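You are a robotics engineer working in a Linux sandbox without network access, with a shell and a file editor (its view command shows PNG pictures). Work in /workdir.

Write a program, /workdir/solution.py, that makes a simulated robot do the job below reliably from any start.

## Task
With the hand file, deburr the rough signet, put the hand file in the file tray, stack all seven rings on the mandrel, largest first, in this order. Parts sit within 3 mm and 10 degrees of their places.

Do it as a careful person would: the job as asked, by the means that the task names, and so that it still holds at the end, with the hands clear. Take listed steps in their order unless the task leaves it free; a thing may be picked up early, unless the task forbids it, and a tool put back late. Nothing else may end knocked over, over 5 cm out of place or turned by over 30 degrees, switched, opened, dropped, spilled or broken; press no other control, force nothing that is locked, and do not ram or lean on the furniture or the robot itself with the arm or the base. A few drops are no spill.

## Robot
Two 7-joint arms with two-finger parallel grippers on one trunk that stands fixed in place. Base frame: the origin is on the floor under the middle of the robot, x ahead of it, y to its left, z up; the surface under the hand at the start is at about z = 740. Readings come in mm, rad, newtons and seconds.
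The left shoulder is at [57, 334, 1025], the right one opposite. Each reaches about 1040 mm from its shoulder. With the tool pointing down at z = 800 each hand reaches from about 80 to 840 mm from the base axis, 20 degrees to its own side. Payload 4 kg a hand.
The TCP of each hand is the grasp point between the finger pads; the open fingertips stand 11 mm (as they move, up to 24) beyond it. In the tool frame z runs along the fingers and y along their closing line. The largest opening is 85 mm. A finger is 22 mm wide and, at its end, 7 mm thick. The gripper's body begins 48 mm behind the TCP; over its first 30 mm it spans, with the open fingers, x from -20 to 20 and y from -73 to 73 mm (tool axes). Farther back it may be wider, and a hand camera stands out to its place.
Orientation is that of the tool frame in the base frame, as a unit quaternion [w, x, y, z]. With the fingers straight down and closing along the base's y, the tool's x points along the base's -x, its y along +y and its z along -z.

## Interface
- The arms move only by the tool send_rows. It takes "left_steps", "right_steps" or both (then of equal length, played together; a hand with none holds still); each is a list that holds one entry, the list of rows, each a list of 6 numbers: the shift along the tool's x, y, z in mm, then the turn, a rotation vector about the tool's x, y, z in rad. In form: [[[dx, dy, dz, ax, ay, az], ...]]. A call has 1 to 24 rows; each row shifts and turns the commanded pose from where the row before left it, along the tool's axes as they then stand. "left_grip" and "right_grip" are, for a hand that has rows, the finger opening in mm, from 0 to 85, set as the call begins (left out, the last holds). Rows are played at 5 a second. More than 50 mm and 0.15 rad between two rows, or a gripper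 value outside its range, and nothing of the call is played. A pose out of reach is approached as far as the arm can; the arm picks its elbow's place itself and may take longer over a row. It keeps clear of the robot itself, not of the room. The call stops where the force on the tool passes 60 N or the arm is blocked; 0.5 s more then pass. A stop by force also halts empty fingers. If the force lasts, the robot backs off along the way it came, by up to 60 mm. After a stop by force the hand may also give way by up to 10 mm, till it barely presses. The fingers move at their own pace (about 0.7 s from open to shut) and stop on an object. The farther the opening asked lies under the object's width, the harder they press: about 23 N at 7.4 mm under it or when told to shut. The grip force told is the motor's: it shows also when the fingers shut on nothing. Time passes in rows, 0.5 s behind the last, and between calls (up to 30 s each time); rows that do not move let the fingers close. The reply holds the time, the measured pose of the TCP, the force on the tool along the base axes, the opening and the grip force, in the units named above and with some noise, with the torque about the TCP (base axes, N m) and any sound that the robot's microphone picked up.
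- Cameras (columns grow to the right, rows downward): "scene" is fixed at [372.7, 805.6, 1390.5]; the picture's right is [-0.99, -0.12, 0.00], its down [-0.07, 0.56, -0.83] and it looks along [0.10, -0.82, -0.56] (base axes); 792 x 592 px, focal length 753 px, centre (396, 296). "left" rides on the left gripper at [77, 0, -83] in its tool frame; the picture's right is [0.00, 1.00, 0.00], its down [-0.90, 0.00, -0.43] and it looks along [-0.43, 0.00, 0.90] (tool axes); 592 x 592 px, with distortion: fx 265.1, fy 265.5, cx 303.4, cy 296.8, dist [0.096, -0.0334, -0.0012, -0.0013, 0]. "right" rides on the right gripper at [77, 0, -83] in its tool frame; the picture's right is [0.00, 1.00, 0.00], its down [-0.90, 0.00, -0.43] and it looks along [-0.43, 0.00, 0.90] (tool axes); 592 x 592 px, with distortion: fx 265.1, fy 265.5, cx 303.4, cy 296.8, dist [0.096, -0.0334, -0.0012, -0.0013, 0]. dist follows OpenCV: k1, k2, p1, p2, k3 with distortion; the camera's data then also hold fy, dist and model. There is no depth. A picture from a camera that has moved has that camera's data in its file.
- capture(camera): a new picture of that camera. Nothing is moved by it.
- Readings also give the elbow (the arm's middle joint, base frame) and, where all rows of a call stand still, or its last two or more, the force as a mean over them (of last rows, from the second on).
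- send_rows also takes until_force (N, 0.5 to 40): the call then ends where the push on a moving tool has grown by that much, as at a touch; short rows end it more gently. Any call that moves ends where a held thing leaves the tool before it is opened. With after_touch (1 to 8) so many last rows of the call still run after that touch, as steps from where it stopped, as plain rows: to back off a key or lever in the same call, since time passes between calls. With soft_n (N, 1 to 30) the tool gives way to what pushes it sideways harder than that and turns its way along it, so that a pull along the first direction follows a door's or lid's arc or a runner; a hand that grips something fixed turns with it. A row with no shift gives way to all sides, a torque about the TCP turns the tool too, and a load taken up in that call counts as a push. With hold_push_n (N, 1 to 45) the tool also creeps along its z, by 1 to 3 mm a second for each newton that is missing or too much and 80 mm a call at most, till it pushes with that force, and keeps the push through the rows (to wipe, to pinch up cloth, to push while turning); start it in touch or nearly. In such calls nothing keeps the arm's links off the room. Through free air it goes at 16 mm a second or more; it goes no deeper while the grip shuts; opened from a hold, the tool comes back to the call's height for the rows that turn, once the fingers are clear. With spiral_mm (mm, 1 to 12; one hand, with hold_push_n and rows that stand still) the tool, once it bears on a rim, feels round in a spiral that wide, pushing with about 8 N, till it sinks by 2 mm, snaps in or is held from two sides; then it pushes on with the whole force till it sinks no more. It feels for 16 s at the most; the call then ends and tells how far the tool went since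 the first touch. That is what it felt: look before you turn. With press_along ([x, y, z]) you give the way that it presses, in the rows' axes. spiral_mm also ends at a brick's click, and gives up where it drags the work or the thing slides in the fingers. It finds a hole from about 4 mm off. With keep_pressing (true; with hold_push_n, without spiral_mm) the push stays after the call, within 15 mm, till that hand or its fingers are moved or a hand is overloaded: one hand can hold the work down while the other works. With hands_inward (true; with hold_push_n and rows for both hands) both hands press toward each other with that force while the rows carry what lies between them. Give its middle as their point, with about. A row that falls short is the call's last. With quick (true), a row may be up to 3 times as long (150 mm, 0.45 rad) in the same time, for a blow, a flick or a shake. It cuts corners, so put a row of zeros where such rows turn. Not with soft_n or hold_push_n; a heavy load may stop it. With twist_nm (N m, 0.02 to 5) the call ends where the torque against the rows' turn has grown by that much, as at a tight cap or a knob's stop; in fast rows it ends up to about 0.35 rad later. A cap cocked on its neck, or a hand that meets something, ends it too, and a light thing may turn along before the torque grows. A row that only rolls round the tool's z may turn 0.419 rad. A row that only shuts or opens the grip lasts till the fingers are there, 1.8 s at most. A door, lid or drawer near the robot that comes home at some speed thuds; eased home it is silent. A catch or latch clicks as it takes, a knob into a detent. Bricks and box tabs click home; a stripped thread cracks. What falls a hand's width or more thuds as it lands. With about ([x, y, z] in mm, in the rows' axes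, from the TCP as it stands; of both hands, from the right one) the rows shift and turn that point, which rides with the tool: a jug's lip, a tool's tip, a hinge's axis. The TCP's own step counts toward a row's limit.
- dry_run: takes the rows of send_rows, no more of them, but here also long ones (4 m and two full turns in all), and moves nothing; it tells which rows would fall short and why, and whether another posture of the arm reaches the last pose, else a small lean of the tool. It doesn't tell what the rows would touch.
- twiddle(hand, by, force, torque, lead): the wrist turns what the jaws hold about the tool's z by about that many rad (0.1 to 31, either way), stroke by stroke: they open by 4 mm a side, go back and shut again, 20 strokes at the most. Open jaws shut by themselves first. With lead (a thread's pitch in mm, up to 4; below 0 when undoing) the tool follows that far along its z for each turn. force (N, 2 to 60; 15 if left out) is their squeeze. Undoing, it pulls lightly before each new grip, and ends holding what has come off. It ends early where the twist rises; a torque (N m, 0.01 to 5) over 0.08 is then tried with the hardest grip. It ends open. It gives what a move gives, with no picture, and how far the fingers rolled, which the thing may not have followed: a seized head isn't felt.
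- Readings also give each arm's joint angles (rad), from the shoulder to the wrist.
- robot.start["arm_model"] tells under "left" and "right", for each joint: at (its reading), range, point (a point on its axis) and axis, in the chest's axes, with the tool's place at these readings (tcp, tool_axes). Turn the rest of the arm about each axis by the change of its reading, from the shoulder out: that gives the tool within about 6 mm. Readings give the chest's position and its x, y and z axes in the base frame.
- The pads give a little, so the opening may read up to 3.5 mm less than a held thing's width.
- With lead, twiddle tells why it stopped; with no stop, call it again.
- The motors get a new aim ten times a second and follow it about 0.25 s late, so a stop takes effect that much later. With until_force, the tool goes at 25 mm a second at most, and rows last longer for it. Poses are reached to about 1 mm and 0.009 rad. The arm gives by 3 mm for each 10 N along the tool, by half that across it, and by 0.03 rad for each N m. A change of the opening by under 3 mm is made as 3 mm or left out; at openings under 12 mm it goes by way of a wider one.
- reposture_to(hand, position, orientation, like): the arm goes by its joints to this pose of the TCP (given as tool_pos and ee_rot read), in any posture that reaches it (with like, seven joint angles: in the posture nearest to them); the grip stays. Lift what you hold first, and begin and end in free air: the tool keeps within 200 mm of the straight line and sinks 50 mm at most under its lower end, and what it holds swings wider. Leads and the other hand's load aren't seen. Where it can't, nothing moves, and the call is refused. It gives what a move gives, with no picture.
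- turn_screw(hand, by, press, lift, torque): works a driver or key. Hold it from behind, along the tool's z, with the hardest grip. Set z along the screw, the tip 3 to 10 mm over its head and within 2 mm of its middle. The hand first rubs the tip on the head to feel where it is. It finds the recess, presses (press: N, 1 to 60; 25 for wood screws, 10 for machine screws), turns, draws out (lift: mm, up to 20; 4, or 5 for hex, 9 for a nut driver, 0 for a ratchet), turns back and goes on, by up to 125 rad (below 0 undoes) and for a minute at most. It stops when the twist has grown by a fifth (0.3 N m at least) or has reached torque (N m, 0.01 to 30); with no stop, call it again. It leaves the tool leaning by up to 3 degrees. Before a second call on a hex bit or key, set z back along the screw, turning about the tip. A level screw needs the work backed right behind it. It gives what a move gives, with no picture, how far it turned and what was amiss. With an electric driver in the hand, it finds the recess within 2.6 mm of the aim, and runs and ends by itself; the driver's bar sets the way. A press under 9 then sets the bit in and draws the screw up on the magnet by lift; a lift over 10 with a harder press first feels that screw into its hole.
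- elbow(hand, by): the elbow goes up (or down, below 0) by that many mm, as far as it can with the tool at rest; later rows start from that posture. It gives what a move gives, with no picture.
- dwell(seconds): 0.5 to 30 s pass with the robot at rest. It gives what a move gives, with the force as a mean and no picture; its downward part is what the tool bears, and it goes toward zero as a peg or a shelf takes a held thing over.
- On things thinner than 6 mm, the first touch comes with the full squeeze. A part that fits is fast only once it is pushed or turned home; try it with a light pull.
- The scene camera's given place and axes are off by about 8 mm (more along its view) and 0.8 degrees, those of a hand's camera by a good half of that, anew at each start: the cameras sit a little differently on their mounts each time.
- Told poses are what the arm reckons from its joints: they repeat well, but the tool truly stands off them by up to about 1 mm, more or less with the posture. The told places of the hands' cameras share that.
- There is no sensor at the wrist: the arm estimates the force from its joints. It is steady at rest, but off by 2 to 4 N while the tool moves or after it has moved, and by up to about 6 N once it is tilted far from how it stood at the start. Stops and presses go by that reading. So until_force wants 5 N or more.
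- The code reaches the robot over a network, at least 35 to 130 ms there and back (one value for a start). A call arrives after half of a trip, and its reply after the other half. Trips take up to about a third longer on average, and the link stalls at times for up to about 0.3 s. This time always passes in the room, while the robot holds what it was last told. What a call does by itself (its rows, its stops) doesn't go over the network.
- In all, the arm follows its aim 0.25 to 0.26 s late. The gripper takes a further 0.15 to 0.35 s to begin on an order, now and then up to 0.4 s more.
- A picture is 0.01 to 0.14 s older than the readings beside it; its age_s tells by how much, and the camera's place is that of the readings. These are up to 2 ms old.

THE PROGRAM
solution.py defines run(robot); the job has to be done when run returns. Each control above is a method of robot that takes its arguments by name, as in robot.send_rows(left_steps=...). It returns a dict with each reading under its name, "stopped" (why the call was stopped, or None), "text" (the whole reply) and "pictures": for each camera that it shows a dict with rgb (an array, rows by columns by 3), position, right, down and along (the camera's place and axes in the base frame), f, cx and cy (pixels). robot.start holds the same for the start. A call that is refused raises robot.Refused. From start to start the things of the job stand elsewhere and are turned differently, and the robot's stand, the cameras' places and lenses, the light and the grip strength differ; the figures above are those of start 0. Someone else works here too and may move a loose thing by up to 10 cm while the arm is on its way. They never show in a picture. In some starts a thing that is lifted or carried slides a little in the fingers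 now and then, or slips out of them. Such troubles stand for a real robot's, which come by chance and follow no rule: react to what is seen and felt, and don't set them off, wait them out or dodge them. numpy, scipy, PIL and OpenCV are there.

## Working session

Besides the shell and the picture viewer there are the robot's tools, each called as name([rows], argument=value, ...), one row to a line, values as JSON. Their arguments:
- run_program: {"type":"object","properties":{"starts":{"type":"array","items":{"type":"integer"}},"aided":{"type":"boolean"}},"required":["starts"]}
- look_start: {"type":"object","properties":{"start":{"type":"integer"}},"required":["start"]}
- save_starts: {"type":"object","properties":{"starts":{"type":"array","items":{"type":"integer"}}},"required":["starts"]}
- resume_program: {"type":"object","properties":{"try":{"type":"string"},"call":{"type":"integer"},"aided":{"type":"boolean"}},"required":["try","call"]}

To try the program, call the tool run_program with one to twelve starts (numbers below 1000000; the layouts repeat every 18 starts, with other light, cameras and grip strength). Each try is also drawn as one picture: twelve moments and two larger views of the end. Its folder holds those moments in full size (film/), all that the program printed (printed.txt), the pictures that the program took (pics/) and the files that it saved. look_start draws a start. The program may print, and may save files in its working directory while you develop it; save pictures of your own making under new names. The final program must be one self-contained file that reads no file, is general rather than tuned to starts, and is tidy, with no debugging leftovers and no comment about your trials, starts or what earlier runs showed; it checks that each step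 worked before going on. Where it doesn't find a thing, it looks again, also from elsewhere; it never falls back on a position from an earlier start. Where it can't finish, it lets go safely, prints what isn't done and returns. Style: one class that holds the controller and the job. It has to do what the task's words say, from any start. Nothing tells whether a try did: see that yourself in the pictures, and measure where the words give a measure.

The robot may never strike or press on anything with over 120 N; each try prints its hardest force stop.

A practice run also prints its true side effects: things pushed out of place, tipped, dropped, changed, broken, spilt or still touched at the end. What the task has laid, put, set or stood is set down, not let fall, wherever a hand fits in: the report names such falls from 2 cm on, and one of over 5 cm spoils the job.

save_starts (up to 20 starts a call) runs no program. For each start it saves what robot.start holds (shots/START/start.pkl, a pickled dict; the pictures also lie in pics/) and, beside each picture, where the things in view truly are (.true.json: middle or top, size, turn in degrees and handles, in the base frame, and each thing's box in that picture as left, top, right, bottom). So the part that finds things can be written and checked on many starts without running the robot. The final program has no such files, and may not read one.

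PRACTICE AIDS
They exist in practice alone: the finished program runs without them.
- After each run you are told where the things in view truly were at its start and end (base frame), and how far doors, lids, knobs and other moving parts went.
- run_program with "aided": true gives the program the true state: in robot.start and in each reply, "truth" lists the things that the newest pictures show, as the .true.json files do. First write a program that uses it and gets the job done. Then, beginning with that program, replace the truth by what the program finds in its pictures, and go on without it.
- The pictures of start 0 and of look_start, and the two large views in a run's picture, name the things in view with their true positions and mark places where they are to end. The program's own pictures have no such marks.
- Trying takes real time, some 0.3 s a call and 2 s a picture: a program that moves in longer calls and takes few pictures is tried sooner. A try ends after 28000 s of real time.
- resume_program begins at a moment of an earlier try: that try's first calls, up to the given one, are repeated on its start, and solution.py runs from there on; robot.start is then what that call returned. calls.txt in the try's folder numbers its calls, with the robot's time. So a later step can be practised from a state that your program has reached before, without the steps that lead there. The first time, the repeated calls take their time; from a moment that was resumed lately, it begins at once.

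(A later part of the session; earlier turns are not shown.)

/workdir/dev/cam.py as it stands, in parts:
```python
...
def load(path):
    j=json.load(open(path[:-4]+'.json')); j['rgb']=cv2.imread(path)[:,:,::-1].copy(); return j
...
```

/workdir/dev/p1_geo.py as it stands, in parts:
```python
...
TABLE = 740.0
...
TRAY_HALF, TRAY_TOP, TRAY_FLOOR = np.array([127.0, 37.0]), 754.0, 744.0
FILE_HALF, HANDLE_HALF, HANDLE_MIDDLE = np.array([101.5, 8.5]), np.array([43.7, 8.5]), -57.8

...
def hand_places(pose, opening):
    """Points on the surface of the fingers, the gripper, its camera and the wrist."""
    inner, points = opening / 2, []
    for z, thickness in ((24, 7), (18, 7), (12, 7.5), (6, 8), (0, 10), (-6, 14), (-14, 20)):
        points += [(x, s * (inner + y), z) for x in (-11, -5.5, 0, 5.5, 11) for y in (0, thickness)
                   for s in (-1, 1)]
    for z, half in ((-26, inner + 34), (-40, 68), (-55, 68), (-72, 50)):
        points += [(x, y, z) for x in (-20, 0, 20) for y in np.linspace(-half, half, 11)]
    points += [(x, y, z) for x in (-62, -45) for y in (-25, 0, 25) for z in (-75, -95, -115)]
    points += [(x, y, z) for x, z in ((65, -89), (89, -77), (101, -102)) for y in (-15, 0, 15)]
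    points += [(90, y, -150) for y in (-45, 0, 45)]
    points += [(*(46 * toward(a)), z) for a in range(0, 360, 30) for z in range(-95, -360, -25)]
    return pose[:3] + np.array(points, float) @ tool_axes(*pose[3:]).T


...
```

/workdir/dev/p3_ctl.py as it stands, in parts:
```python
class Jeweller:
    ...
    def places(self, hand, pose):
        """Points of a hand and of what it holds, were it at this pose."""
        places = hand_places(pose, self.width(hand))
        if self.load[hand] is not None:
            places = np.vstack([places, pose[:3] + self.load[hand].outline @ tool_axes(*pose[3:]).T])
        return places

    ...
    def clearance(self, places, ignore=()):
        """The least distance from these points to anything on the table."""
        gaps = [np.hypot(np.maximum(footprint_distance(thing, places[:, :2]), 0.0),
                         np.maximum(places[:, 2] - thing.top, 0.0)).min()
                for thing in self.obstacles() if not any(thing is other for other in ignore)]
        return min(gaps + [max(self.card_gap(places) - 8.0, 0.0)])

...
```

```bash
cd /workdir; cat dev/p3_ctl.py | head -420
```

```text
class Jeweller:
    """The two-armed controller and the job."""

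    CLEAR_HEIGHT = 925.0
    RING_LEAN, HOLD_LEAN = 33.0, 55.0
    FILE_OPENING, FILE_PRESSURE, STROKE = 26.0, 5.0, (15.0, 45.0)
    PARK = np.array([380.0, 450.0, 1080.0, -120.0, 0.0])
    PARK_POSTURE = (-0.8, 0.2, -0.6, 1.65, 0.1, 1.4, 2.3)
    SURVEY = ((370, 240, 1020, -180, 0), (560, 240, 1020, -180, 0), (560, 40, 1000, -180, 0),
              (370, 40, 1000, -180, 0), (450, 150, 1100, -90, 0), (450, -20, 1040, -90, 33),
              (600, 130, 1040, -90, 33), (690, 200, 1020, 0, 0), (690, 0, 1020, 0, 0))

    def __init__(self, robot):
        self.robot = robot
        self.reading = robot.start
        self.mount = {hand: np.zeros(6) for hand in SIDE}
        self.wood = {hand: np.zeros(3) for hand in SIDE}
        self.mandrel = self.block = self.tray = self.file = self.card = None
        self.rings, self.others = {}, []
        self.load = {hand: None for hand in SIDE}
        self.stacked = 0
        self.deburred = self.file_stowed = False

    # ------------------------------------------------------------ moving

    def frame(self, hand):
        w, x, y, z = self.reading[hand + "_ee_rot"]
        return np.array(self.reading[hand + "_tool_pos"], float), Rotation.from_quat([x, y, z, w]).as_matrix()

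    def pose(self, hand):
        place, axes = self.frame(hand)
        heading = np.degrees(np.arctan2(axes[0, 1], -axes[1, 1]))
        return np.r_[place, wrapped(heading, -40.0 * SIDE[hand]), np.degrees(np.arctan2(axes[2, 0], -axes[2, 2]))]

    def width(self, hand):
        return self.reading[hand + "_grip_width"]

    def force(self, hand):
        return np.array(self.reading[hand + "_contact_force"], float)

    def rows(self, hand, poses, step=45.0, turn=8.0):
        """Rows that lead from where the hand is through these poses."""
        (place, axes), last, rows = self.frame(hand), self.pose(hand), []
        for pose in poses:
            change = pose - last
            count = int(max(np.linalg.norm(change[:3]) / step, np.linalg.norm(change[3:]) / turn) + 0.999) or 1
            for k in range(1, count + 1):
                now = last + change * k / count
                new_axes = tool_axes(*now[3:])
                row = np.r_[axes.T @ (now[:3] - place), Rotation.from_matrix(axes.T @ new_axes).as_rotvec()]
                rows.append(row.tolist())
                place, axes = now[:3], new_axes
            last = pose
        return rows

    def send(self, hand, rows, grip=None, **options):
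        """Plays rows; returns why they were stopped, or None."""
        if grip is not None:
            options[hand + "_grip"] = float(grip)
        for first in range(0, len(rows), 24):
            self.reading = self.robot.send_rows(**{hand + "_steps": [rows[first:first + 24]]}, **options)
            if self.reading["stopped"]:
                break
        return self.reading["stopped"]

    def missed(self, hand, pose, by=3.0):
        error = self.pose(hand) - pose
        return np.linalg.norm(error[:3]) > by or np.abs(wrapped(error[3:])).max() > by

    def move(self, hand, pose, grip=None, step=45.0):
        """A straight move through free air."""
        for _ in range(2):
            stop = self.send(hand, self.rows(hand, [pose], step) + [STILL], grip)
            if stop:
                raise Setback(f"the {hand} hand was stopped: {stop}")
            if not self.missed(hand, pose):
                return
        raise Setback(f"the {hand} hand fell short of its aim")

    def feel(self, hand, pose, step, force=6.0):
        """A slow straight move that ends at a touch; returns whether there was one."""
        stop = self.send(hand, self.rows(hand, [pose], step), until_force=force)
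        if stop and "left the tool" in stop:
            raise Setback(f"the {hand} hand lost what it held")
        return bool(stop)

    def grip(self, hand, opening):
        self.send(hand, [STILL], opening)
        return self.width(hand)

    def rise(self, hand, z=CLEAR_HEIGHT):
        pose = self.pose(hand)
        if pose[2] < z - 5:
            self.move(hand, np.r_[pose[:2], z, pose[3:]])

    def travel(self, hand, pose, grip=None):
        """Goes up, across over everything, and down to a pose."""
        self.rise(hand)
        start, above = self.pose(hand), np.r_[pose[:2], max(pose[2], self.CLEAR_HEIGHT), pose[3:]]
        stops = [above]
        if self.card is not None and min(self.card_gap(self.places(hand, start + (above - start) * t))
                                         for t in np.linspace(0.1, 0.9, 9)) < 30:
            near = min(start[0], above[0], self.mandrel.middle[0] - 100)
            stops = [np.r_[near, start[1:]], np.r_[near, above[1:]], above]
        for stop in stops:
            self.move(hand, stop, grip)
        if pose[2] < above[2]:
            self.move(hand, pose)

    def park(self, hand):
        pose = self.PARK * [1, SIDE[hand], 1, SIDE[hand], 1]
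        if self.missed(hand, pose, 10.0):
            self.travel(hand, pose)

    def straighten(self, hand):
        """Parks a hand with its arm in the posture that has room for all of the job's turns."""
        self.park(hand)
        if np.abs(np.array(self.reading[hand + "_joint angles"]) - self.PARK_POSTURE).max() > 1.2:
            self.reading = self.robot.reposture_to(hand=hand, position=self.reading[hand + "_tool_pos"],
                                                   orientation=self.reading[hand + "_ee_rot"],
                                                   like=list(self.PARK_POSTURE))

    # ------------------------------------------------------------ seeing

    def look(self, hand):
        view = make_view(self.robot.capture(camera=hand)["pictures"][hand])
        remount(view, self.mount[hand])
        view.wood = self.wood[hand]
        return view

    def tour(self, hand):
        """Pictures of the whole table from one hand."""
        self.park(OTHER[hand])
        views, side = [], SIDE[hand]
        for x, y, z, heading, lean in self.SURVEY:
            self.travel(hand, pose_with(CAMERA, np.array([x, side * y, z]), side * heading, lean), grip=85)
            views.append(self.look(hand))
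        return views

    def first_survey(self):
        views = []
        for hand in SIDE:
            own = self.tour(hand)
            self.mount[hand], agreeing = calibrate(own)
            if agreeing < 150:
                raise Setback(f"the {hand} camera's pictures do not agree with each other")
            self.wood[hand] = np.nanmedian(mosaic(own, at_height(grid([560, 40], 130, 4), TABLE)), axis=(0, 1))
            for view in own:
                view.wood = self.wood[hand]
            views += own
        self.map_table(views)

    def map_table(self, views):
        points = grid(AREA_MIDDLE, AREA_HALF, 1.0)
        colour = mosaic(views, at_height(points, BASE_TOP))
        self.mandrel = self.mandrel or find_mandrel(views, colour, points)
        if self.mandrel is None:
            raise Setback("the mandrel was not found")
        self.block = self.block or find_block(views, self.mandrel)
        if self.block is None:
            raise Setback("the bench block was not found")
        self.card = find_card(colour, points, self.mandrel)
        self.tray = find_tray(views, colour, points)
        self.file = find_file(views, colour, points, self.floor_at)
        self.others = find_others(colour, points, [t for t in (self.mandrel, self.tray, self.file) if t], self.card)
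        self.map_rings(views)

    def map_rings(self, views):
        """Finds the rings that are not yet stacked, one of each size."""
        points, sizes = grid(AREA_MIDDLE, AREA_HALF, 0.7), range(self.stacked, len(RIM_RADII))
        fits = [fit_rims(views, place, floor, sizes, 2.0)
                for place, floor in ring_candidates(views, points, self.floor_at(points), 0.7)
                if footprint_distance(self.mandrel, place) > -15]
        scores = np.array([[ring.score for ring in row] for row in fits]).reshape(len(fits), len(sizes))
        chosen = [fits[i][j] for i, j in zip(*linear_sum_assignment(np.maximum(scores, 0.0) ** 2, maximize=True))]
        self.rings = {ring.size: ring for ring in chosen if ring.score > 0.45}
        dbg('rings', *[f'{k}:{r.score:.2f}@{r.middle[0]:.0f},{r.middle[1]:.0f}' for k, r in sorted(self.rings.items())])

    def floor_at(self, points):
        floor = np.full(points.shape[:-1], TABLE)
        for thing, top in ((self.block, BLOCK_TOP), (self.tray, TRAY_FLOOR)):
            if thing:
                floor = np.where(footprint_distance(thing, points) <= 0, top, floor)
        return floor

    # ------------------------------------------------------------ planning

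    def obstacles(self):
        shaft = [solid(self.mandrel.middle, top, radius=radius)
                 for top, radius in ((FIRST_SEAT, 17.0), (FIRST_SEAT + 45, 14.0), (MANDREL_TIP, 11.5))]
        things = [self.mandrel, *shaft, self.block, self.file, *self.rings.values(), *self.others]
        if self.tray:
            for across, sign in itertools.product(np.eye(2), (-1, 1)):
                middle = self.tray.middle + turned(sign * across * (TRAY_HALF - 3), self.tray.yaw)
                things.append(solid(middle, TRAY_TOP, np.where(across, 3.0, TRAY_HALF), self.tray.yaw))
        return [thing for thing in things if thing]

    def places(self, hand, pose):
        """Points of a hand and of what it holds, were it at this pose."""
        places = hand_places(pose, self.width(hand))
        if self.load[hand] is not None:
            places = np.vstack([places, pose[:3] + self.load[hand].outline @ tool_axes(*pose[3:]).T])
        return places

    def card_gap(self, places):
        x, y, z = places.T
        return np.hypot(np.maximum(self.card[0] + self.card[1] * y + 0.3 * (z - TABLE) - x, 0.0),
                        np.maximum(z - TABLE - 280, 0.0)).min()

    def clearance(self, places, ignore=()):
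        """The least distance from these points to anything on the table."""
        gaps = [np.hypot(np.maximum(footprint_distance(thing, places[:, :2]), 0.0),
                         np.maximum(places[:, 2] - thing.top, 0.0)).min()
                for thing in self.obstacles() if not any(thing is other for other in ignore)]
        return min(gaps + [max(self.card_gap(places) - 8.0, 0.0)])

    def crowding(self, places, thing, floor=TABLE):
        """How badly these points are hemmed in by all but this thing and its floor; infinite where they touch."""
        gap = self.clearance(places, [thing, self.block] if floor == BLOCK_TOP else [thing])
        return (4.0 / gap) ** 2 if gap > 1.5 else np.inf

    @staticmethod
    def strain(hand, *poses):
        """How awkward the worst of these poses is for an arm; infinite where one is out of reach."""
        worst = 0.0
        for pose in poses:
            wrist = pose[:3] + tool_axes(*pose[3:]) @ WRIST - SHOULDER * [1, SIDE[hand], 1]
            distance = np.linalg.norm(wrist)
            roll = SIDE[hand] * (pose[3] - np.degrees(np.arctan2(wrist[1], wrist[0])))
            if not 290 < distance < 705 or abs(roll) > 155 or wrist[0] < 170:
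                return np.inf
            worst = max(worst, ((distance - 500) / 190) ** 4 + ((roll + 60) / 100) ** 2)
        return worst

    def effort(self, hand, pose):
        """The strain of coming down to a pose from the height at which the hands travel."""
        return self.strain(hand, pose, np.r_[pose[:2], self.CLEAR_HEIGHT, pose[3:]])

    @staticmethod
    def own_heading(hand, heading):
        return wrapped(heading, -40.0 * SIDE[hand])

    @staticmethod
    def cheapest(plans):
        plan = min(plans, key=lambda plan: plan[0], default=None)
        return plan[1:] if plan and np.isfinite(plan[0]) else None

    def ring_grasps(self, ring, leans):
        """Ways to take a ring, as (cost, hand, pose)."""
        headings = ring.yaw + np.arange(0.0, 360.0, 90.0 if ring.size == SIGNET else 10.0)
        for heading, lean in itertools.product(headings, leans):
            places = hand_places(grasp_pose(ring.middle, ring.floor, heading, lean), ring_opening(ring))
            crowding = self.crowding(places, ring, ring.floor)
            for hand in SIDE:
                pose = grasp_pose(ring.middle, ring.floor, self.own_heading(hand, heading), lean)
                cost = crowding + self.effort(hand, pose)
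                if np.isfinite(cost):
                    yield cost, hand, pose

    def free_spots(self, lane=None):
        """Places on the table or the block with room for a ring, the roomiest first."""
        spots = [self.block.middle, *grid(self.block.middle + [20, 150], [40, 60], 20.0).reshape(-1, 2)]
        rooms = []
        for spot in spots:
            floor = float(self.floor_at(spot))
            room = self.clearance(np.append(spot, floor)[None], [self.block] if floor == BLOCK_TOP else [])
            if room > 32 and floor != TRAY_FLOOR:
                rooms.append((min(room, 60.0), spot, floor))
        return [(spot, floor) for _, spot, floor in sorted(rooms, key=lambda entry: -entry[0])]

    # ------------------------------------------------------------ taking and setting down

    def close_on(self, hand, pose, width):
        """Goes down the last bit to a grasp, shuts the fingers and checks what they hold by its width."""
        self.move(hand, shifted(pose, z=18.0))
        if self.feel(hand, pose, 3.0):
            raise Setback("the fingers met something on their way down")
        got = self.grip(hand, 0)
        dbg(' grip', got, got - width, self.reading[hand + '_grip_force'], self.pose(hand) - pose)
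        if not -2.5 < got - width < 1.5:
            raise Setback(f"the fingers shut at {got:.1f} mm instead of {width:.1f} mm")

    def set_down(self, hand, pose, opening):
        """Lowers the load until it rests, lets go and lifts the hand clear."""
        self.move(hand, shifted(pose, z=16.0))
        touch = self.feel(hand, shifted(pose, z=5.0), 3.0) or self.feel(hand, shifted(pose, z=-9.0), 1.2)
        dbg(' set', touch, self.pose(hand) - pose, self.force(hand))
        self.grip(hand, opening)
        self.load[hand] = None
        self.move(hand, shifted(self.pose(hand), z=40.0))

    # ------------------------------------------------------------ rings

    def pick_ring(self, ring, hand, pose):
        """Looks at a ring from close by and takes it; returns it as seen there."""
        self.travel(hand, shifted(pose, z=40.0), grip=ring_opening(ring))
        view = self.look(hand)
        fits = fit_rims([view], ring.middle, ring.floor, range(self.stacked, len(RIM_RADII)), 5.0)
        seen = fits[ring.size - self.stacked]
        dbg(' seen', np.array([f.score for f in fits]), seen.middle - ring.middle, seen.yaw - ring.yaw, self.reading[hand + '_joint angles'])
        keep('pick', view=view, ring=ring, seen=seen, pose=self.pose(hand))
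        turn = wrapped(seen.yaw - ring.yaw)
        if seen.score < max(0.35, max(fit.score for fit in fits) - 0.1) or abs(turn) > 15:
            raise Setback("a ring is no longer as it was seen")
        pose = grasp_pose(seen.middle, ring.floor, pose[3] + turn, pose[4])
        self.close_on(hand, pose, 2 * ring.radius - 0.5 * (ring.size == SIGNET))
        point = in_tool(self.pose(hand), np.append(seen.middle, ring.floor)) * [1, 0, 1]
        self.load[hand] = SimpleNamespace(thing=seen, point=point, outline=point[None], turn=seen.yaw - pose[3],
                                          lean=pose[4])
        del self.rings[ring.size]
        return seen

    def put_ring(self, hand, middle, floor, heading):
        load = self.load[hand]
        pose = pose_with(load.point, np.append(middle, floor), heading, load.lean)
        if np.linalg.norm(middle - load.thing.middle) < 45 and floor == load.thing.floor == BLOCK_TOP:
            self.move(hand, shifted(self.pose(hand), z=16.0))
        else:
            self.travel(hand, shifted(pose, z=16.0))
        self.set_down(hand, pose, ring_opening(load.thing))
        yaw = wrapped(heading + load.turn) * (load.thing.size == SIGNET)
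        self.rings[load.thing.size] = ring_at(load.thing.size, middle, floor, yaw)

    def move_ring(self, ring, spots, yaw=None):
        """Moves a ring to the first of these spots that can be done, if possible turning it to a yaw."""
        grasps = list(self.ring_grasps(ring, (0.0, self.RING_LEAN)))
        for middle, floor in spots:
            plans = []
            for (cost, hand, pose), turn in itertools.product(grasps, (0, -60, 60, -120, 120)):
                heading = self.own_heading(hand, pose[3] + turn + (0.0 if yaw is None else yaw - ring.yaw))
                there = grasp_pose(middle, floor, heading, pose[4])
                cost += self.effort(hand, there) + (100.0 if turn and yaw is not None else 0.0)
                if np.isfinite(cost):
                    cost += self.crowding(hand_places(there, ring_opening(ring)), ring, floor)
                plans.append((cost, hand, pose, heading))
            plan = self.cheapest(plans)
            if plan:
                hand, pose, heading = plan
                dbg('move', ring.size, hand, pose, 'to', middle, heading)
                self.park(OTHER[hand])
                self.pick_ring(ring, hand, pose)
                return self.put_ring(hand, middle, floor, heading)
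        raise Setback("there is no way to move a ring")

    def seat_pose(self, size, heading):
        return grasp_pose(self.mandrel.middle, seat_height(size), heading, self.RING_LEAN)

    def stacking_plan(self, ring):
        plans = []
        for cost, hand, pose in self.ring_grasps(ring, [self.RING_LEAN]):
            if ring.size == SIGNET:
                headings = [self.own_heading(hand, pose[3] + SIGNET_SEAT_YAW - ring.yaw)]
            else:
                headings = SIDE[hand] * np.arange(-120.0, 1.0, 15.0)
            for heading in headings:
                seat = self.seat_pose(ring.size, heading)
                if self.card_gap(hand_places(seat, 40.0)) > 15:
                    plans.append((cost + self.effort(hand, seat), hand, pose, heading))
        return self.cheapest(plans)

    def stack_ring(self):
        """Puts the next ring on its seat, first moving it to where it can be taken for that."""
        size = self.stacked
        if size not in self.rings:
            raise Setback(f"ring {size + 1} was not found")
        ring = self.rings[size]
        plan = self.stacking_plan(ring)
        if plan is None:
            spots = [(ring.middle, ring.floor)] * (ring.floor == BLOCK_TOP) + self.free_spots()
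            return self.move_ring(ring, spots, SIGNET_SEAT_YAW if size == SIGNET else None)
        hand, pose, heading = plan
        dbg('stack', size, hand, pose, heading)
        self.park(OTHER[hand])
        self.pick_ring(ring, hand, pose)
        self.thread(hand, size, heading)
        self.stacked += 1

    def thread(self, hand, size, heading):
        """Lowers the held ring over the mandrel onto its seat and lets go."""
        load = self.load[hand]
        hover = pose_with(load.point, np.append(self.mandrel.middle, MANDREL_TIP + 10), heading, load.lean)
        self.travel(hand, hover)
        view = self.look(hand)
        place, axes = self.frame(hand)
        centre = place + axes @ load.point
        seen, = fit_rims([view], centre[:2], centre[2], [size], 4.0)
        base = solid(self.mandrel.middle, BASE_TOP)
        share = fit_edges([view], base, circle_outline(BASE_RADIUS), darkness)
        keep('hand', view=view, centre=centre, size=size, heading=heading, mandrel=self.mandrel, pose=self.pose(hand))
        dbg(' inhand', self.width(hand), seen.score, turned(seen.middle - centre[:2], -heading), seen.yaw, 'base', share, base.middle - self.mandrel.middle, self.reading[hand + '_joint angles'])
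        aim = pose_with(load.point, np.append(self.mandrel.middle, seat_height(size)), heading, load.lean)
        touch = self.feel(hand, shifted(aim, z=5), 4.0, 8.0)
        dbg(' above', touch, self.pose(hand) - aim, self.force(hand))
        touch = self.feel(hand, shifted(aim, z=-6), 1.2, 6.0)
        dbg(' seat', touch, self.pose(hand) - aim, self.force(hand))
        self.grip(hand, ring_opening(load.thing))
        self.load[hand] = None
        self.move(hand, shifted(hover, z=20.0))
        self.move(hand, shifted(hover, -120 * toward(heading), 20.0), grip=85)
        keep('after', view=self.look(hand), size=size, heading=heading, mandrel=self.mandrel)

    # ------------------------------------------------------------ the file

    def file_grasps(self, file, hands):
        """Ways to take the file by its handle, as (cost, hand, pose, hold)."""
        for along, (back, lean) in itertools.product((-24.0, -34.0, -46.0, -60.0, -75.0),
                                                     ((0, 25.0), (0, 12.0), (0, 0.0), (180, 0.0), (180, 20.0))):
            middle = file.middle + along * toward(file.yaw)
            places = hand_places(grasp_pose(middle, file.floor, file.yaw + back, lean), self.FILE_OPENING)
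            crowding = self.crowding(places, file, file.floor)
            for hand in hands:
                pose = grasp_pose(middle, file.floor, self.own_heading(hand, file.yaw + back), lean)
                cost = crowding + self.effort(hand, pose) + ((along + 24) / 25) ** 2
                outline = in_tool(pose, file_places(np.append(file.middle, file.floor + FILE_HALF[1]), file.yaw))
                hold = SimpleNamespace(thing=file, along=along, back=back, lean=lean, outline=outline,
                                       point=in_tool(pose, np.append(file.middle, file.floor + FILE_HALF[1])))
                if np.isfinite(cost):
                    yield cost, hand, pose, hold
```

```bash
cd /workdir; cat dev/p3_ctl.py | sed -n '420,640p'; cat dev/dbg.py dev/x2.py dev/plan_test.py dev/mont.py
```

```text
    def file_pose(self, hand, hold, middle, yaw, pitch=0.0):
        """The pose that has the held file's middle at a place."""
        lean = hold.lean + (-pitch if hold.back else pitch)
        return pose_with(hold.point, middle, self.own_heading(hand, yaw + hold.back), lean)

    def see_file(self, views, near):
        points = grid(near, 130.0, 1.0)
        return find_file(views, mosaic(views, at_height(points, BASE_TOP)), points, self.floor_at)

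    def pick_file(self, hand, pose, hold):
        file = self.file
        self.park(OTHER[hand])
        self.travel(hand, shifted(pose, z=70.0), grip=85)
        view = self.look(hand)
        seen = self.see_file([view], file.middle)
        keep('file', view=view, file=file, seen=seen)
        dbg(' file', seen and (turned(seen.middle - file.middle, -file.yaw), seen.yaw - file.yaw), self.reading[hand + '_joint angles'])
        if seen is not None and (np.linalg.norm(seen.middle - file.middle) > 7 or abs(wrapped(seen.yaw - file.yaw)) > 6):
            raise Setback("the file is no longer as it was seen")
        self.move(hand, shifted(pose, z=40.0), grip=self.FILE_OPENING)
        self.close_on(hand, pose, 2 * FILE_HALF[1])
        self.load[hand], self.file = hold, None

    def tray_poses(self, hand, hold):
        for yaw in (self.tray.yaw, self.tray.yaw + 180):
            pose = self.file_pose(hand, hold, np.append(self.tray.middle, TRAY_FLOOR + FILE_HALF[1]), yaw)
            yield self.effort(hand, pose) + self.crowding(hand_places(pose, self.FILE_OPENING), self.file), pose, yaw

    def stow_file(self):
        """Lays the file in the middle of its tray and checks that it is there."""
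        if self.tray is None:
            raise Setback("the tray was not found")
        hand = next((hand for hand in SIDE if self.load[hand] is not None), None)
        if hand is None:
            if self.file is None:
                raise Setback("the file was not found")
            plan = self.cheapest([(cost + min(entry[0] for entry in self.tray_poses(hand, hold)), hand, pose, hold)
                                  for cost, hand, pose, hold in self.file_grasps(self.file, SIDE)])
            if plan is None:
                raise Setback("there is no way to take the file")
            hand = plan[0]
            self.pick_file(*plan)
        plan = self.cheapest(list(self.tray_poses(hand, self.load[hand])))
        if plan is None:
            raise Setback("there is no way to lay the file in its tray")
        pose, yaw = plan
        dbg('stow', hand, pose)
        self.travel(hand, shifted(pose, z=16.0))
        self.set_down(hand, pose, self.FILE_OPENING)
        self.file = None
        views = []
        for back in (0.0, 60.0):
            camera = np.append(self.tray.middle + (HANDLE_MIDDLE / 2 - back) * toward(yaw), 1040.0)
            self.travel(hand, pose_with(CAMERA, camera, pose[3], 10.0), grip=85)
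            views.append(self.look(hand))
        self.file = self.see_file(views, self.tray.middle)
        keep('stow', views=views, tray=self.tray)
        dbg(' stowed', self.file and (turned(self.file.middle - self.tray.middle, -yaw), wrapped(self.file.yaw - yaw)))
        self.file_stowed = True

    # ------------------------------------------------------------ deburring

    @staticmethod
    def lying_file(signet, contact):
        """Middle, yaw and pitch of the file with its butt on the table and this point of its blade on the burr."""
        burr = np.append(signet.middle - RIM_RADII[SIGNET] * toward(signet.yaw), signet.top + 1.0)
        pitch = np.degrees(np.arcsin((burr[2] - TABLE - FILE_HALF[1]) / (FILE_HALF[0] + contact)))
        return burr - contact * tool_axes(signet.yaw, pitch)[:, 0], signet.yaw, pitch

    def holding_pose(self, signet):
        return grasp_pose(signet.middle, signet.floor, self.own_heading("left", signet.yaw + 180), self.HOLD_LEAN)

    def filing_pose(self, hold, signet, contact):
        return self.file_pose("right", hold, *self.lying_file(signet, contact))

    def filing_cost(self, signet, ignore):
        """How well the signet can be filed where it stands: room for both hands, and a free lane for the file."""
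        holder = self.holding_pose(signet)
        lane = np.vstack([file_places(*self.lying_file(signet, contact)) for contact in self.STROKE])
        if signet.floor != BLOCK_TOP or footprint_distance(solid(self.block.middle, 0, BLOCK_HALF - 13), signet.middle) > 0:
            return np.inf
        if self.clearance(lane, [*ignore, self.file]) < 1.5 or abs(wrapped(signet.yaw - 90)) > 45:
            return np.inf
        sides = np.vstack([lane + np.append(aside * toward(signet.yaw + 90), 0.0) for aside in (-9, 0, 9)])
        gaps = [self.clearance(places, [*ignore, self.file, self.block])
                for places in (sides, hand_places(holder, ring_opening(signet)))]
        if min(gaps) < 4:
            return np.inf
        return (12 / min(gaps)) ** 2 + self.effort("left", holder) + (wrapped(signet.yaw - 90) / 30) ** 2

    def filing_spot(self, ignore):
        spots = [ring_at(SIGNET, self.block.middle + [x, 22 - BLOCK_HALF[1]], BLOCK_TOP, yaw)
                 for x in (-18, -9, 0, 9, 18) for yaw in range(54, 127, 9)]
        return self.cheapest([(self.filing_cost(spot, ignore) + ((spot.middle[0] - self.block.middle[0]) / 30) ** 2, spot)
                              for spot in spots])

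    def prepare_signet(self):
        """One move toward having the signet on the block with a free lane for the file."""
        signet = self.rings[SIGNET]
        plan = self.filing_spot([signet])
        if plan:
            return self.move_ring(signet, [(plan[0].middle, BLOCK_TOP)], plan[0].yaw)
        plan = self.filing_spot(list(self.rings.values()))
        if plan is None:
            raise Setback("there is no room for filing")
        lane = solid(plan[0].middle - 60 * toward(plan[0].yaw), TABLE, (100, 0), plan[0].yaw)
        ring = min((ring for ring in self.rings.values() if ring is not signet),
                   key=lambda ring: footprint_distance(lane, ring.middle))
        self.move_ring(ring, [spot for spot in self.free_spots() if spot[1] == TABLE])

    def filing_plan(self, signet):
        holder, plans = hand_places(self.holding_pose(signet), ring_opening(signet)), []
        for cost, hand, pose, hold in self.file_grasps(self.file, ["right"]):
            poses = [self.filing_pose(hold, signet, contact) for contact in self.STROKE]
            places = np.vstack([hand_places(pose, self.FILE_OPENING) for pose in poses])
            if hold.along > -50 and np.linalg.norm(places[:, None] - holder, axis=-1).min() > 20:
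                cost += self.crowding(places, self.file) + max(self.effort(hand, pose) for pose in poses)
                plans.append((cost, hand, pose, hold))
        return self.cheapest(plans)

    def deburr(self):
        if SIGNET not in self.rings or self.file is None:
            raise Setback("the signet or the file was not found")
        signet = self.rings[SIGNET]
        if not np.isfinite(self.filing_cost(signet, [signet])):
            return self.prepare_signet()
        plan = self.filing_plan(signet)
        if plan is None:
            self.stow_file()
            self.file_stowed = False
            return
        hold = plan[2]
        dbg('filing', plan[1], hold.along, hold.back, hold.lean)
        self.pick_file(*plan)
        self.travel("right", shifted(self.filing_pose(hold, signet, 125.0), z=30.0))
        signet = self.pick_ring(signet, "left", self.holding_pose(signet))
        signet.middle = (self.frame("left")[0] + self.frame("left")[1] @ self.load["left"].point)[:2]
        keep('burr', view=self.look('left'), signet=signet, bout=0)
        for bout in range(4):
            self.file_bout(hold, signet)
            keep('burr', view=self.look('left'), signet=signet, bout=bout + 1)
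        self.deburred = True
        self.grip("left", ring_opening(signet))
        self.load["left"], self.rings[SIGNET] = None, signet
        self.park("left")

    def file_bout(self, hold, signet):
        """Lays the file on the burr, presses and strokes, and takes the file off again."""
        near, far = self.STROKE
        lying = {contact: self.filing_pose(hold, signet, contact) for contact in (near, (near + far) / 2, far, 110.0)}
        self.move("right", shifted(lying[110.0], z=20.0))
        self.move("right", shifted(lying[far], z=20.0))
        self.move("right", shifted(lying[far], z=5.0))
        share = (FILE_HALF[0] + hold.along) / (FILE_HALF[0] + (near + far) / 2)
        push = float(np.clip(self.force("right")[2] + self.FILE_PRESSURE / share, 1.0, 20.0))
        press = dict(hold_push_n=push, press_along=(self.frame("right")[1].T @ -UP).tolist())
        dbg(' bout', push, self.force('right'))
        self.send("right", [STILL] * 5, **press)
        dbg('  pressed', self.pose('right') - lying[far], self.force('right'))
        for _ in range(1):
            sink = self.pose("right")[2] - lying[far][2]
            stroke = [shifted(lying[contact], z=sink) for contact in ((near + far) / 2, near, (near + far) / 2, far)]
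            stop = self.send("right", self.rows("right", stroke * 6), **press)
            dbg('  stroked', stop, self.pose('right') - lying[far], self.force('right'), self.width('right'), self.width('left'))
        self.move("right", shifted(self.pose("right"), z=0.5))
        dbg('  eased', self.pose('right') - lying[far], self.force('right'))
        self.grip("right", self.FILE_OPENING)
        self.move("right", lying[far])
        dbg('  regrip', self.grip("right", 0), self.force('right'))
        self.move("right", shifted(lying[far], z=20.0))
        self.move("right", shifted(lying[110.0], z=20.0))

    # ------------------------------------------------------------ the job

    def recover(self):
        for hand in SIDE:
            self.grip(hand, min(85, self.width(hand) + 12) if self.width(hand) > 5 else 35)
            self.load[hand] = None
            self.rise(hand)
        for hand in SIDE:
            self.straighten(hand)
        self.map_table(self.tour("left") + self.tour("right"))

    def run(self):
        for hand in SIDE:
            self.straighten(hand)
        self.first_survey()
        setbacks = 0
        for _ in range(30):
            try:
                if not self.deburred:
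                    self.deburr()
                elif not self.file_stowed:
                    self.stow_file()
                elif self.stacked < 7:
                    self.stack_ring()
                else:
                    break
            except Setback as setback:
                dbg('SETBACK', self.reading['t'], setback)
                setbacks += 1
                if setbacks > 3:
                    break
                self.recover()
        for hand in SIDE:
            self.park(hand)


import pickle, copy
np.set_printoptions(precision=1, suppress=True, linewidth=200)
KEPT = []
def dbg(*a):
    print(*[round(float(x), 2) if isinstance(x, (float, np.floating)) else np.array(x) if isinstance(x, list) else x for x in a])
def keep(tag, **k):
    KEPT.append(SimpleNamespace(tag=tag, **copy.deepcopy(k)))

def run(robot):
    try:
        Jeweller(robot).run()
    finally:
        pickle.dump(KEPT, open('kept.pkl', 'wb'))
        print('.' * 2500)
import json,glob,sys,time
src=''.join(open('/workdir/dev/'+f).read() for f in ('p1_geo.py','p2_vis.py','dbg.py','p3_ctl.py')); exec(src)
def world(n,rng=None):
    T={}
    for f in glob.glob(f'/workdir/shots/{n}/pics/*.true.json'):
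        for t in json.load(open(f))['things']:
            if 'centre' in t: T[(t['name'],tuple(t['centre']))]=t
    T=list(T.values()); get=lambda s:[t for t in T if t['name']==s]
    j=Jeweller(SimpleNamespace(start={})); 
    M=np.array(get('tin')[0]['centre'][:2])+[15,-305] if get('tin') else np.array(get('casket lid')[0]['centre'][:2])+[60,385]
    j.mandrel=solid(M,BASE_TOP,radius=35); j.block=solid(M-[101,0],BLOCK_TOP,BLOCK_HALF)
    t=get('file tray')[0]; j.tray=solid(t['centre'][:2],TRAY_TOP,TRAY_HALF,t['yaw'])
    t=get('hand file')[0]; j.file=solid(t['centre'][:2],757,FILE_HALF,t['yaw']); j.file.floor=TABLE
    R=sorted([t for t in T if t['name'] in('filigree ring','plain band','rough signet')],key=lambda t:-sum(t['size'][:2]))
    j.rings={k:ring_at(k,t['centre'][:2],TABLE,t['yaw']*(k==2)) for k,t in enumerate(R)}
    j.card=np.array([max(M[0]+110,max(r.middle[0] for r in j.rings.values())+35,j.file.middle[0]+abs(101*toward(j.file.yaw)[0])+15),0]); j.others=[solid(M+[-15,305],770,radius=34),solid(M+[-115,305],770,radius=34)]
    return j
def mock(j,log):
    def pick_ring(ring,hand,pose):
        p=in_tool(pose,np.append(ring.middle,ring.floor)); j.load[hand]=SimpleNamespace(thing=ring,point=p,outline=p[None],turn=ring.yaw-pose[3],lean=pose[4]); del j.rings[ring.size]
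        log.append(f'{hand[0].upper()}{ring.size}({pose[3]:.0f}/{pose[4]:.0f})'); return ring
    def put_ring(hand,m,f,h):
        l=j.load[hand]; j.rings[l.thing.size]=ring_at(l.thing.size,m,f,wrapped(h+l.turn)*(l.thing.size==2)); j.load[hand]=None; log.append(f'>{h:.0f}'+('B' if f>750 else 'T'))
    def thread(hand,size,h): j.load[hand]=None; log.append(f'>M{h:.0f}')
    def pick_file(hand,pose,hold): j.load[hand]=hold; j.file=None; log.append(f'{hand[0].upper()}F({pose[3]:.0f}/{pose[4]:.0f},{hold.along:.0f},{hold.back})')
    j.pick_ring,j.put_ring,j.thread,j.pick_file=pick_ring,put_ring,thread,pick_file; j.park=lambda h:None
    def stow():
        hand=next((h for h in SIDE if j.load[h] is not None),None)
        if hand is None:
            plan=j.cheapest([(c+min(e[0] for e in j.tray_poses(h,hold)),h,p,hold) for c,h,p,hold in j.file_grasps(j.file,SIDE)])
            if plan is None: raise Setback('no file grasp')
            hand=plan[0]; pick_file(*plan)
        plan=j.cheapest(list(j.tray_poses(hand,j.load[hand])))
        if plan is None: raise Setback('no tray pose')
        j.load[hand]=None; j.file=solid(j.tray.middle,761,FILE_HALF,plan[1]); j.file.floor=TRAY_FLOOR; log.append(f'>tray{plan[0][3]:.0f}')
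    for _ in range(8):
        s=j.rings[2]
        if not np.isfinite(j.filing_cost(s,[s])): j.prepare_signet(); continue
        p=j.filing_plan(s)
        if p is None: stow(); continue
        log.append(f'lane{s.yaw:.0f},{s.middle[0]-j.block.middle[0]:.0f}'); pick_file(*p); stow(); break
    else: raise Setback('loop')
    for _ in range(14):
        if j.stacked<7: j.stack_ring()
    if j.stacked<7: raise Setback('loop2')
if __name__=='__main__':
    dbg=lambda *a:None
    for n in map(int,sys.argv[1:] or range(18)):
        j=world(n); log=[]; t=time.time()
        try: mock(j,log)
        except Setback as e: log.append('FAIL '+str(e))
        print(n,j.mandrel.middle,f'{time.time()-t:.0f}s',*log)
import sys,cv2,numpy as np
# usage: mont.py out cols scale file[:x0,y0,x1,y1] ...
out,cols,size=sys.argv[1],int(sys.argv[2]),int(sys.argv[3])
ims=[]
for a in sys.argv[4:]:
    f,*c=a.split(':'); im=cv2.imread(f)
    if c:
        x0,y0,x1,y1=map(int,c[0].split(',')); im=im[y0:y1,x0:x1]
    k=size/max(im.shape[:2]); im=cv2.resize(im,None,fx=k,fy=k,interpolation=cv2.INTER_CUBIC if k>1 else cv2.INTER_AREA)
    t=np.zeros((size,size,3),np.uint8); t[:im.shape[0],:im.shape[1]]=im[:size,:size]
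    cv2.putText(t,f.split('/')[-1][:-4],(3,14),0,0.45,(0,255,0),1); ims.append(t)
while len(ims)%cols: ims.append(np.zeros_like(ims[0]))
cv2.imwrite(out,np.vstack([np.hstack(ims[i:i+cols]) for i in range(0,len(ims),cols)]))
```

View /workdir/start0/pics/000_scene.png

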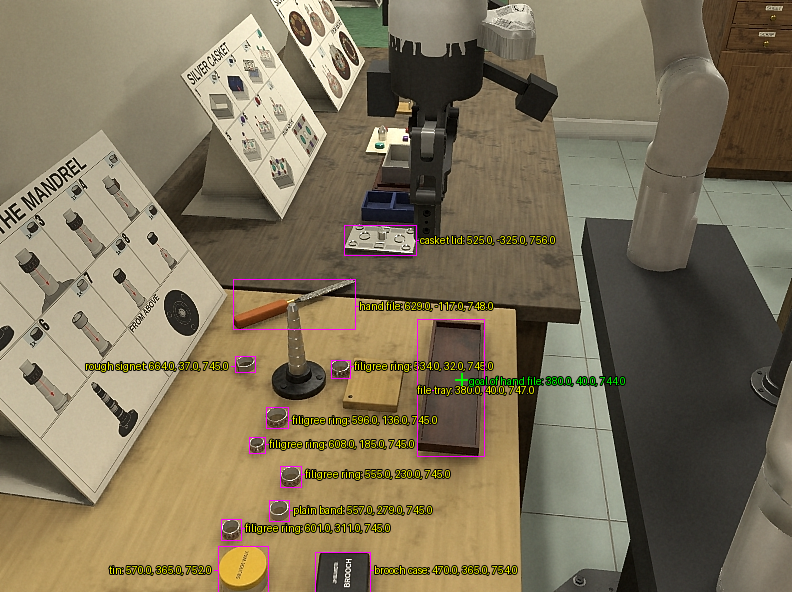

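```bash
cd /workdir; python - <<'E'
import re
p='dev/p1_geo.py'; s=open(p).read()
old=s[s.index("    for z, half in ((-26, inner + 34)"):s.index("    points += [(x, y, z) for x in (-62, -45)")]
new='''    for z, half, thick in ((-26, inner + 27, 12), (-37, inner + 31, 11), (-37, inner + 15, 20),
                           (-58, inner / 2 + 48, 12), (-58, 42, 20), (-80, 66, 12), (-80, 42, 22), (-95, 62, 22)):
        points += [(x, y, z) for x in (-thick, 0, thick) for y in np.linspace(-half, half, 9)]
'''
s=s.replace(old,new)
s=s.replace("FILE_HALF, HANDLE_HALF, HANDLE_MIDDLE","CARD_SLANT, CARD_TOP = 0.58, 1005.0\nFILE_HALF, HANDLE_HALF, HANDLE_MIDDLE")
open(p,'w').write(s)
p='dev/p3_ctl.py'; s=open(p).read()
old=s[s.index("        x, y, z = places.T\n        return np.hypot(np.maximum(self.card[0]"):s.index("    def clearance(")]
new='''        x, y, z = places.T
        ahead = self.card[0] + self.card[1] * y + CARD_SLANT * (np.minimum(z, CARD_TOP) - TABLE) - x
        return np.hypot(np.maximum(ahead, 0.0) / np.hypot(1.0, CARD_SLANT), np.maximum(z - CARD_TOP, 0.0)).min()

'''
s=s.replace(old,new)
open(p,'w').write(s)
E
ls shots; ls shots/10/pics; python - <<'E'
import json,glob
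for n in range(18):
    T={}
    for f in glob.glob(f'/workdir/shots/{n}/pics/*.true.json'):
        for t in json.load(open(f))['things']:
            if 'centre' in t: T[(t['name'],tuple(t['centre']))]=t
    print(n,[(k[0],[round(v) for v in k[1][:2]],round(t.get('yaw',0))) for k,t in T.items() if k[0] in('tin','casket lid','brooch case','file tray','hand file','rough signet','mandrel','ring mandrel')])
E
```

```text
0
1
10
11
12
13
14
15
16
17
2
3
4
5
6
7
8
9
000_left.json
000_left.png
000_left.true.json
000_right.json
000_right.png
000_right.true.json
000_scene.json
000_scene.png
000_scene.true.json
0 [('hand file', [629, -117], -138), ('rough signet', [664, 37], 29), ('brooch case', [470, 365], -84), ('file tray', [380, 40], -90), ('casket lid', [525, -325], -2), ('tin', [570, 365], -90)]
1 [('hand file', [537, -212], -63), ('rough signet', [463, 95], -141), ('brooch case', [470, 265], -84), ('file tray', [380, -60], -90), ('tin', [570, 265], -90), ('casket lid', [525, -425], -2)]
2 [('hand file', [537, -173], -164), ('rough signet', [350, 134], 168), ('brooch case', [470, 215], -84), ('tin', [570, 215], -90), ('file tray', [380, -110], -90)]
3 [('hand file', [742, -142], 59), ('rough signet', [625, -152], 3), ('brooch case', [570, 265], -84), ('file tray', [489, -73], -73), ('tin', [670, 265], -90)]
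4 [('hand file', [484, -176], -7), ('rough signet', [458, 32], 52), ('brooch case', [470, 265], -84), ('tin', [570, 265], -90), ('file tray', [376, 34], 94)]
5 [('hand file', [521, -273], -87), ('rough signet', [687, 119], 86), ('brooch case', [470, 215], -84), ('file tray', [380, -110], -90), ('tin', [570, 215], -90)]
6 [('hand file', [655, -219], -64), ('rough signet', [675, 25], -88), ('brooch case', [470, 265], -84), ('tin', [570, 265], -90), ('file tray', [398, 3], -124)]
7 [('hand file', [567, -85], -179), ('rough signet', [496, -134], 66), ('brooch case', [470, 315], -84), ('file tray', [380, -10], -90), ('tin', [570, 315], -90), ('casket lid', [525, -375], -2)]
8 [('hand file', [641, -298], -139), ('rough signet', [659, 27], 14), ('file tray', [430, -160], -90), ('brooch case', [520, 165], -84), ('tin', [620, 165], -90)]
9 [('hand file', [636, -61], 149), ('rough signet', [597, 234], 140), ('brooch case', [570, 365], -84), ('tin', [670, 365], -90), ('file tray', [480, 40], -90)]
10 [('hand file', [656, -158], -3), ('rough signet', [517, -126], -150), ('file tray', [430, -60], -90), ('brooch case', [520, 265], -84)]
11 [('hand file', [710, -284], -64), ('rough signet', [652, -56], -73), ('file tray', [430, -160], -90), ('casket lid', [575, -525], -2), ('brooch case', [520, 165], -84)]
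12 [('hand file', [634, -178], -16), ('rough signet', [531, 115], -36), ('file tray', [384, -21], -71), ('casket lid', [525, -425], -2), ('brooch case', [470, 265], -84)]
13 [('hand file', [643, -175], -178), ('rough signet', [687, 41], 166), ('brooch case', [520, 215], -84), ('tin', [620, 215], -90), ('file tray', [430, -110], -90)]
14 [('hand file', [544, -238], -50), ('rough signet', [659, 3], 45), ('file tray', [380, -110], -90), ('brooch case', [470, 215], -84), ('casket lid', [525, -475], -2)]
15 [('hand file', [670, -22], 43), ('rough signet', [687, 238], 21), ('brooch case', [520, 415], -84), ('file tray', [430, 90], -90), ('tin', [620, 415], -90), ('casket lid', [575, -275], -2)]
16 [('hand file', [660, 2], 87), ('rough signet', [402, 120], -23), ('brooch case', [470, 265], -84), ('file tray', [395, -98], 103), ('tin', [570, 265], -90)]
17 [('hand file', [585, -151], -94), ('rough signet', [609, 93], -64), ('file tray', [430, -110], -90), ('brooch case', [520, 215], -84), ('tin', [620, 215], -90)]
```

```bash
cd /workdir; python - <<'E'
p='dev/plan_test.py'; s=open(p).read()
old=s[s.index("    M=np.array(get('tin')"):s.index("    j.mandrel=solid")]
s=s.replace(old,"    M=np.array(get('brooch case')[0]['centre'][:2])+[115,-305]\n")
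open(p,'w').write(s)
E
(python dev/plan_test.py 0 1 2 3 4 5 6 7 8 > /tmp/pa.txt 2>&1 & python dev/plan_test.py 9 10 11 12 13 14 15 16 17 > /tmp/pb.txt 2>&1; wait); cat /tmp/pa.txt /tmp/pb.txt; ls /tmp/*.pkl /tmp/t*.py
```

```text
0 [585.  60.] 0s FAIL there is no way to move a ring
1 [585. -40.] 3s L2(-51/0) >-180B lane90,0 RF(-63/12,-24,0) >tray90 L0(-80/33) >M-75 R1(90/33) >M75 R2(-90/33) >M90 L3(-70/33) >M-75 R4(90/33) >M75 L5(-70/33) >M-75 R6(60/33) >M75
2 [585. -90.] 2s R2(168/0) >108B lane108,9 RF(16/0,-24,180) >tray90 R0(80/33) >M75 L1(-70/33) >M-75 R2(-72/33) >M90 L3(-80/33) >M-75 R4(90/33) >M75 R5(80/33) >M75 L6(-70/33) >M-75
3 [685. -40.] 3s R2(3/33) >99B lane99,0 RF(59/25,-24,0) >tray107 L0(-50/33) >M-60 L1(-50/33) >M-60 R2(-81/33) >M90 R3(90/33) >M60 R4(80/33) >M60 R5(70/33) >M60 R6(90/33) >M60
4 [585. -40.] 2s L2(-128/0) >-90B lane90,0 RF(-7/12,-24,0) >tray94 L0(-60/33) >M-75 L1(-80/33) >M-75 R2(-90/33) >M90 L3(-70/33) >M-75 R4(70/33) >M75 L5(-60/33) >M-75 L6(-70/33) >M-75
5 [585. -90.] 3s L2(-4/33) >9B lane99,0 RF(93/0,-24,180) >tray90 L0(-90/33) >M-75 R1(60/33) >M75 R2(-81/33) >M90 L3(-70/33) >M-75 L4(-70/33) >M-75 L5(-70/33) >M-75 L6(-70/33) >M-75
6 [585. -40.] 2s R2(92/33) >-90B lane90,0 RF(-64/12,-24,0) >tray56 R0(70/33) >M75 R1(100/33) >M75 R2(-90/33) >M90 L3(-30/33) >M-75 L4(-60/33) >M-75 L5(-70/33) >M-75 R6(70/33) >M75
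7 [585.  10.] 3s R2(66/0) >90B lane90,0 RF(1/0,-24,180) >tray90 R0(90/33) >M75 R1(80/33) >M75 R2(-90/33) >M90 L3(-60/33) >M-75 R4(10/33) >M75 R5(100/33) >M75 L6(-60/33) >M-75
8 [ 635. -140.] 2s R2(14/33) >90B lane90,0 RF(41/0,-24,180) >tray90 L0(-30/33) >M-60 L1(-70/33) >M-60 R2(-90/33) >M90 L3(-60/33) >M-60 R4(50/33) >M60 R5(100/33) >M60 R6(70/33) >M60
9 [685.  60.] 2s L2(-40/33) >-90B lane90,0 RF(-31/0,-24,180) >tray90 L0(-70/33) >M-60 L1(-50/33) >M-60 L2(90/0) >-90B L2(-90/33) >M-90 L3(-40/33) >M-60 L4(-40/33) >M-60 L5(-70/33) >M-60 L6(-50/33) >M-60
10 [635. -40.] 3s R2(120/33) >0B lane90,0 RF(-3/12,-24,0) >tray90 R0(50/33) >M75 R1(80/33) >M75 R2(-90/33) >M90 R3(90/33) >M75 R4(90/33) >M75 L5(-60/33) >M-75 L6(-70/33) >M-75
11 [ 635. -140.] 2s R2(-73/0) >90B lane90,0 RF(-64/12,-24,0) >tray90 R0(80/33) >M60 R1(80/33) >M60 R2(-90/33) >M90 R3(70/33) >M60 R4(30/33) >M60 L5(-50/33) >M-60 R6(60/33) >M60
12 [585. -40.] 3s L2(-126/33) >18B lane108,0 RF(-16/25,-24,0) >tray109 L0(-10/33) >M-75 L1(-70/33) >M-75 R2(-72/33) >M90 R3(80/33) >M75 L4(-90/33) >M-75 R5(90/33) >M75 L6(-70/33) >M-75
13 [635. -90.] 3s L2(-14/33) >-99B lane81,0 RF(2/0,-24,180) >tray90 R0(60/33) >M60 R1(90/33) >M60 R2(-99/33) >M90 R3(70/33) >M60 R4(50/33) >M60 L5(-70/33) >M-60 R6(80/33) >M60
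14 [585. -90.] 3s L2(-45/33) >9B lane99,0 RF(-50/12,-24,0) >tray90 R0(90/33) >M75 L1(-90/33) >M-75 R2(-81/33) >M90 R3(110/33) >M75 L4(-60/33) >M-75 L5(-70/33) >M-75 R6(60/33) >M75
15 [635. 110.] 2s L2(-69/33) >27B lane117,18 RF(43/25,-24,0) >tray90 R0(70/33) >M60 L1(-50/33) >M-60 L2(-63/0) >90B L2(-90/33) >M-90 L3(-50/33) >M-60 L4(-80/33) >M-60 R5(90/33) >M60 L6(-30/33) >M-60
16 [585. -40.] 3s L0(-80/33) >-80T L2(-113/33) >9B lane99,0 RF(87/25,-34,0) >tray103 R0(80/33) >M75 R1(70/33) >M75 R2(-81/33) >M90 L3(-70/33) >M-75 R4(90/33) >M75 R5(60/33) >M75 R6(70/33) >M75
17 [635. -90.] 0s L2(26/0) >-180B FAIL no file grasp
/tmp/D.pkl
/tmp/t1.py
/tmp/t2.py
```

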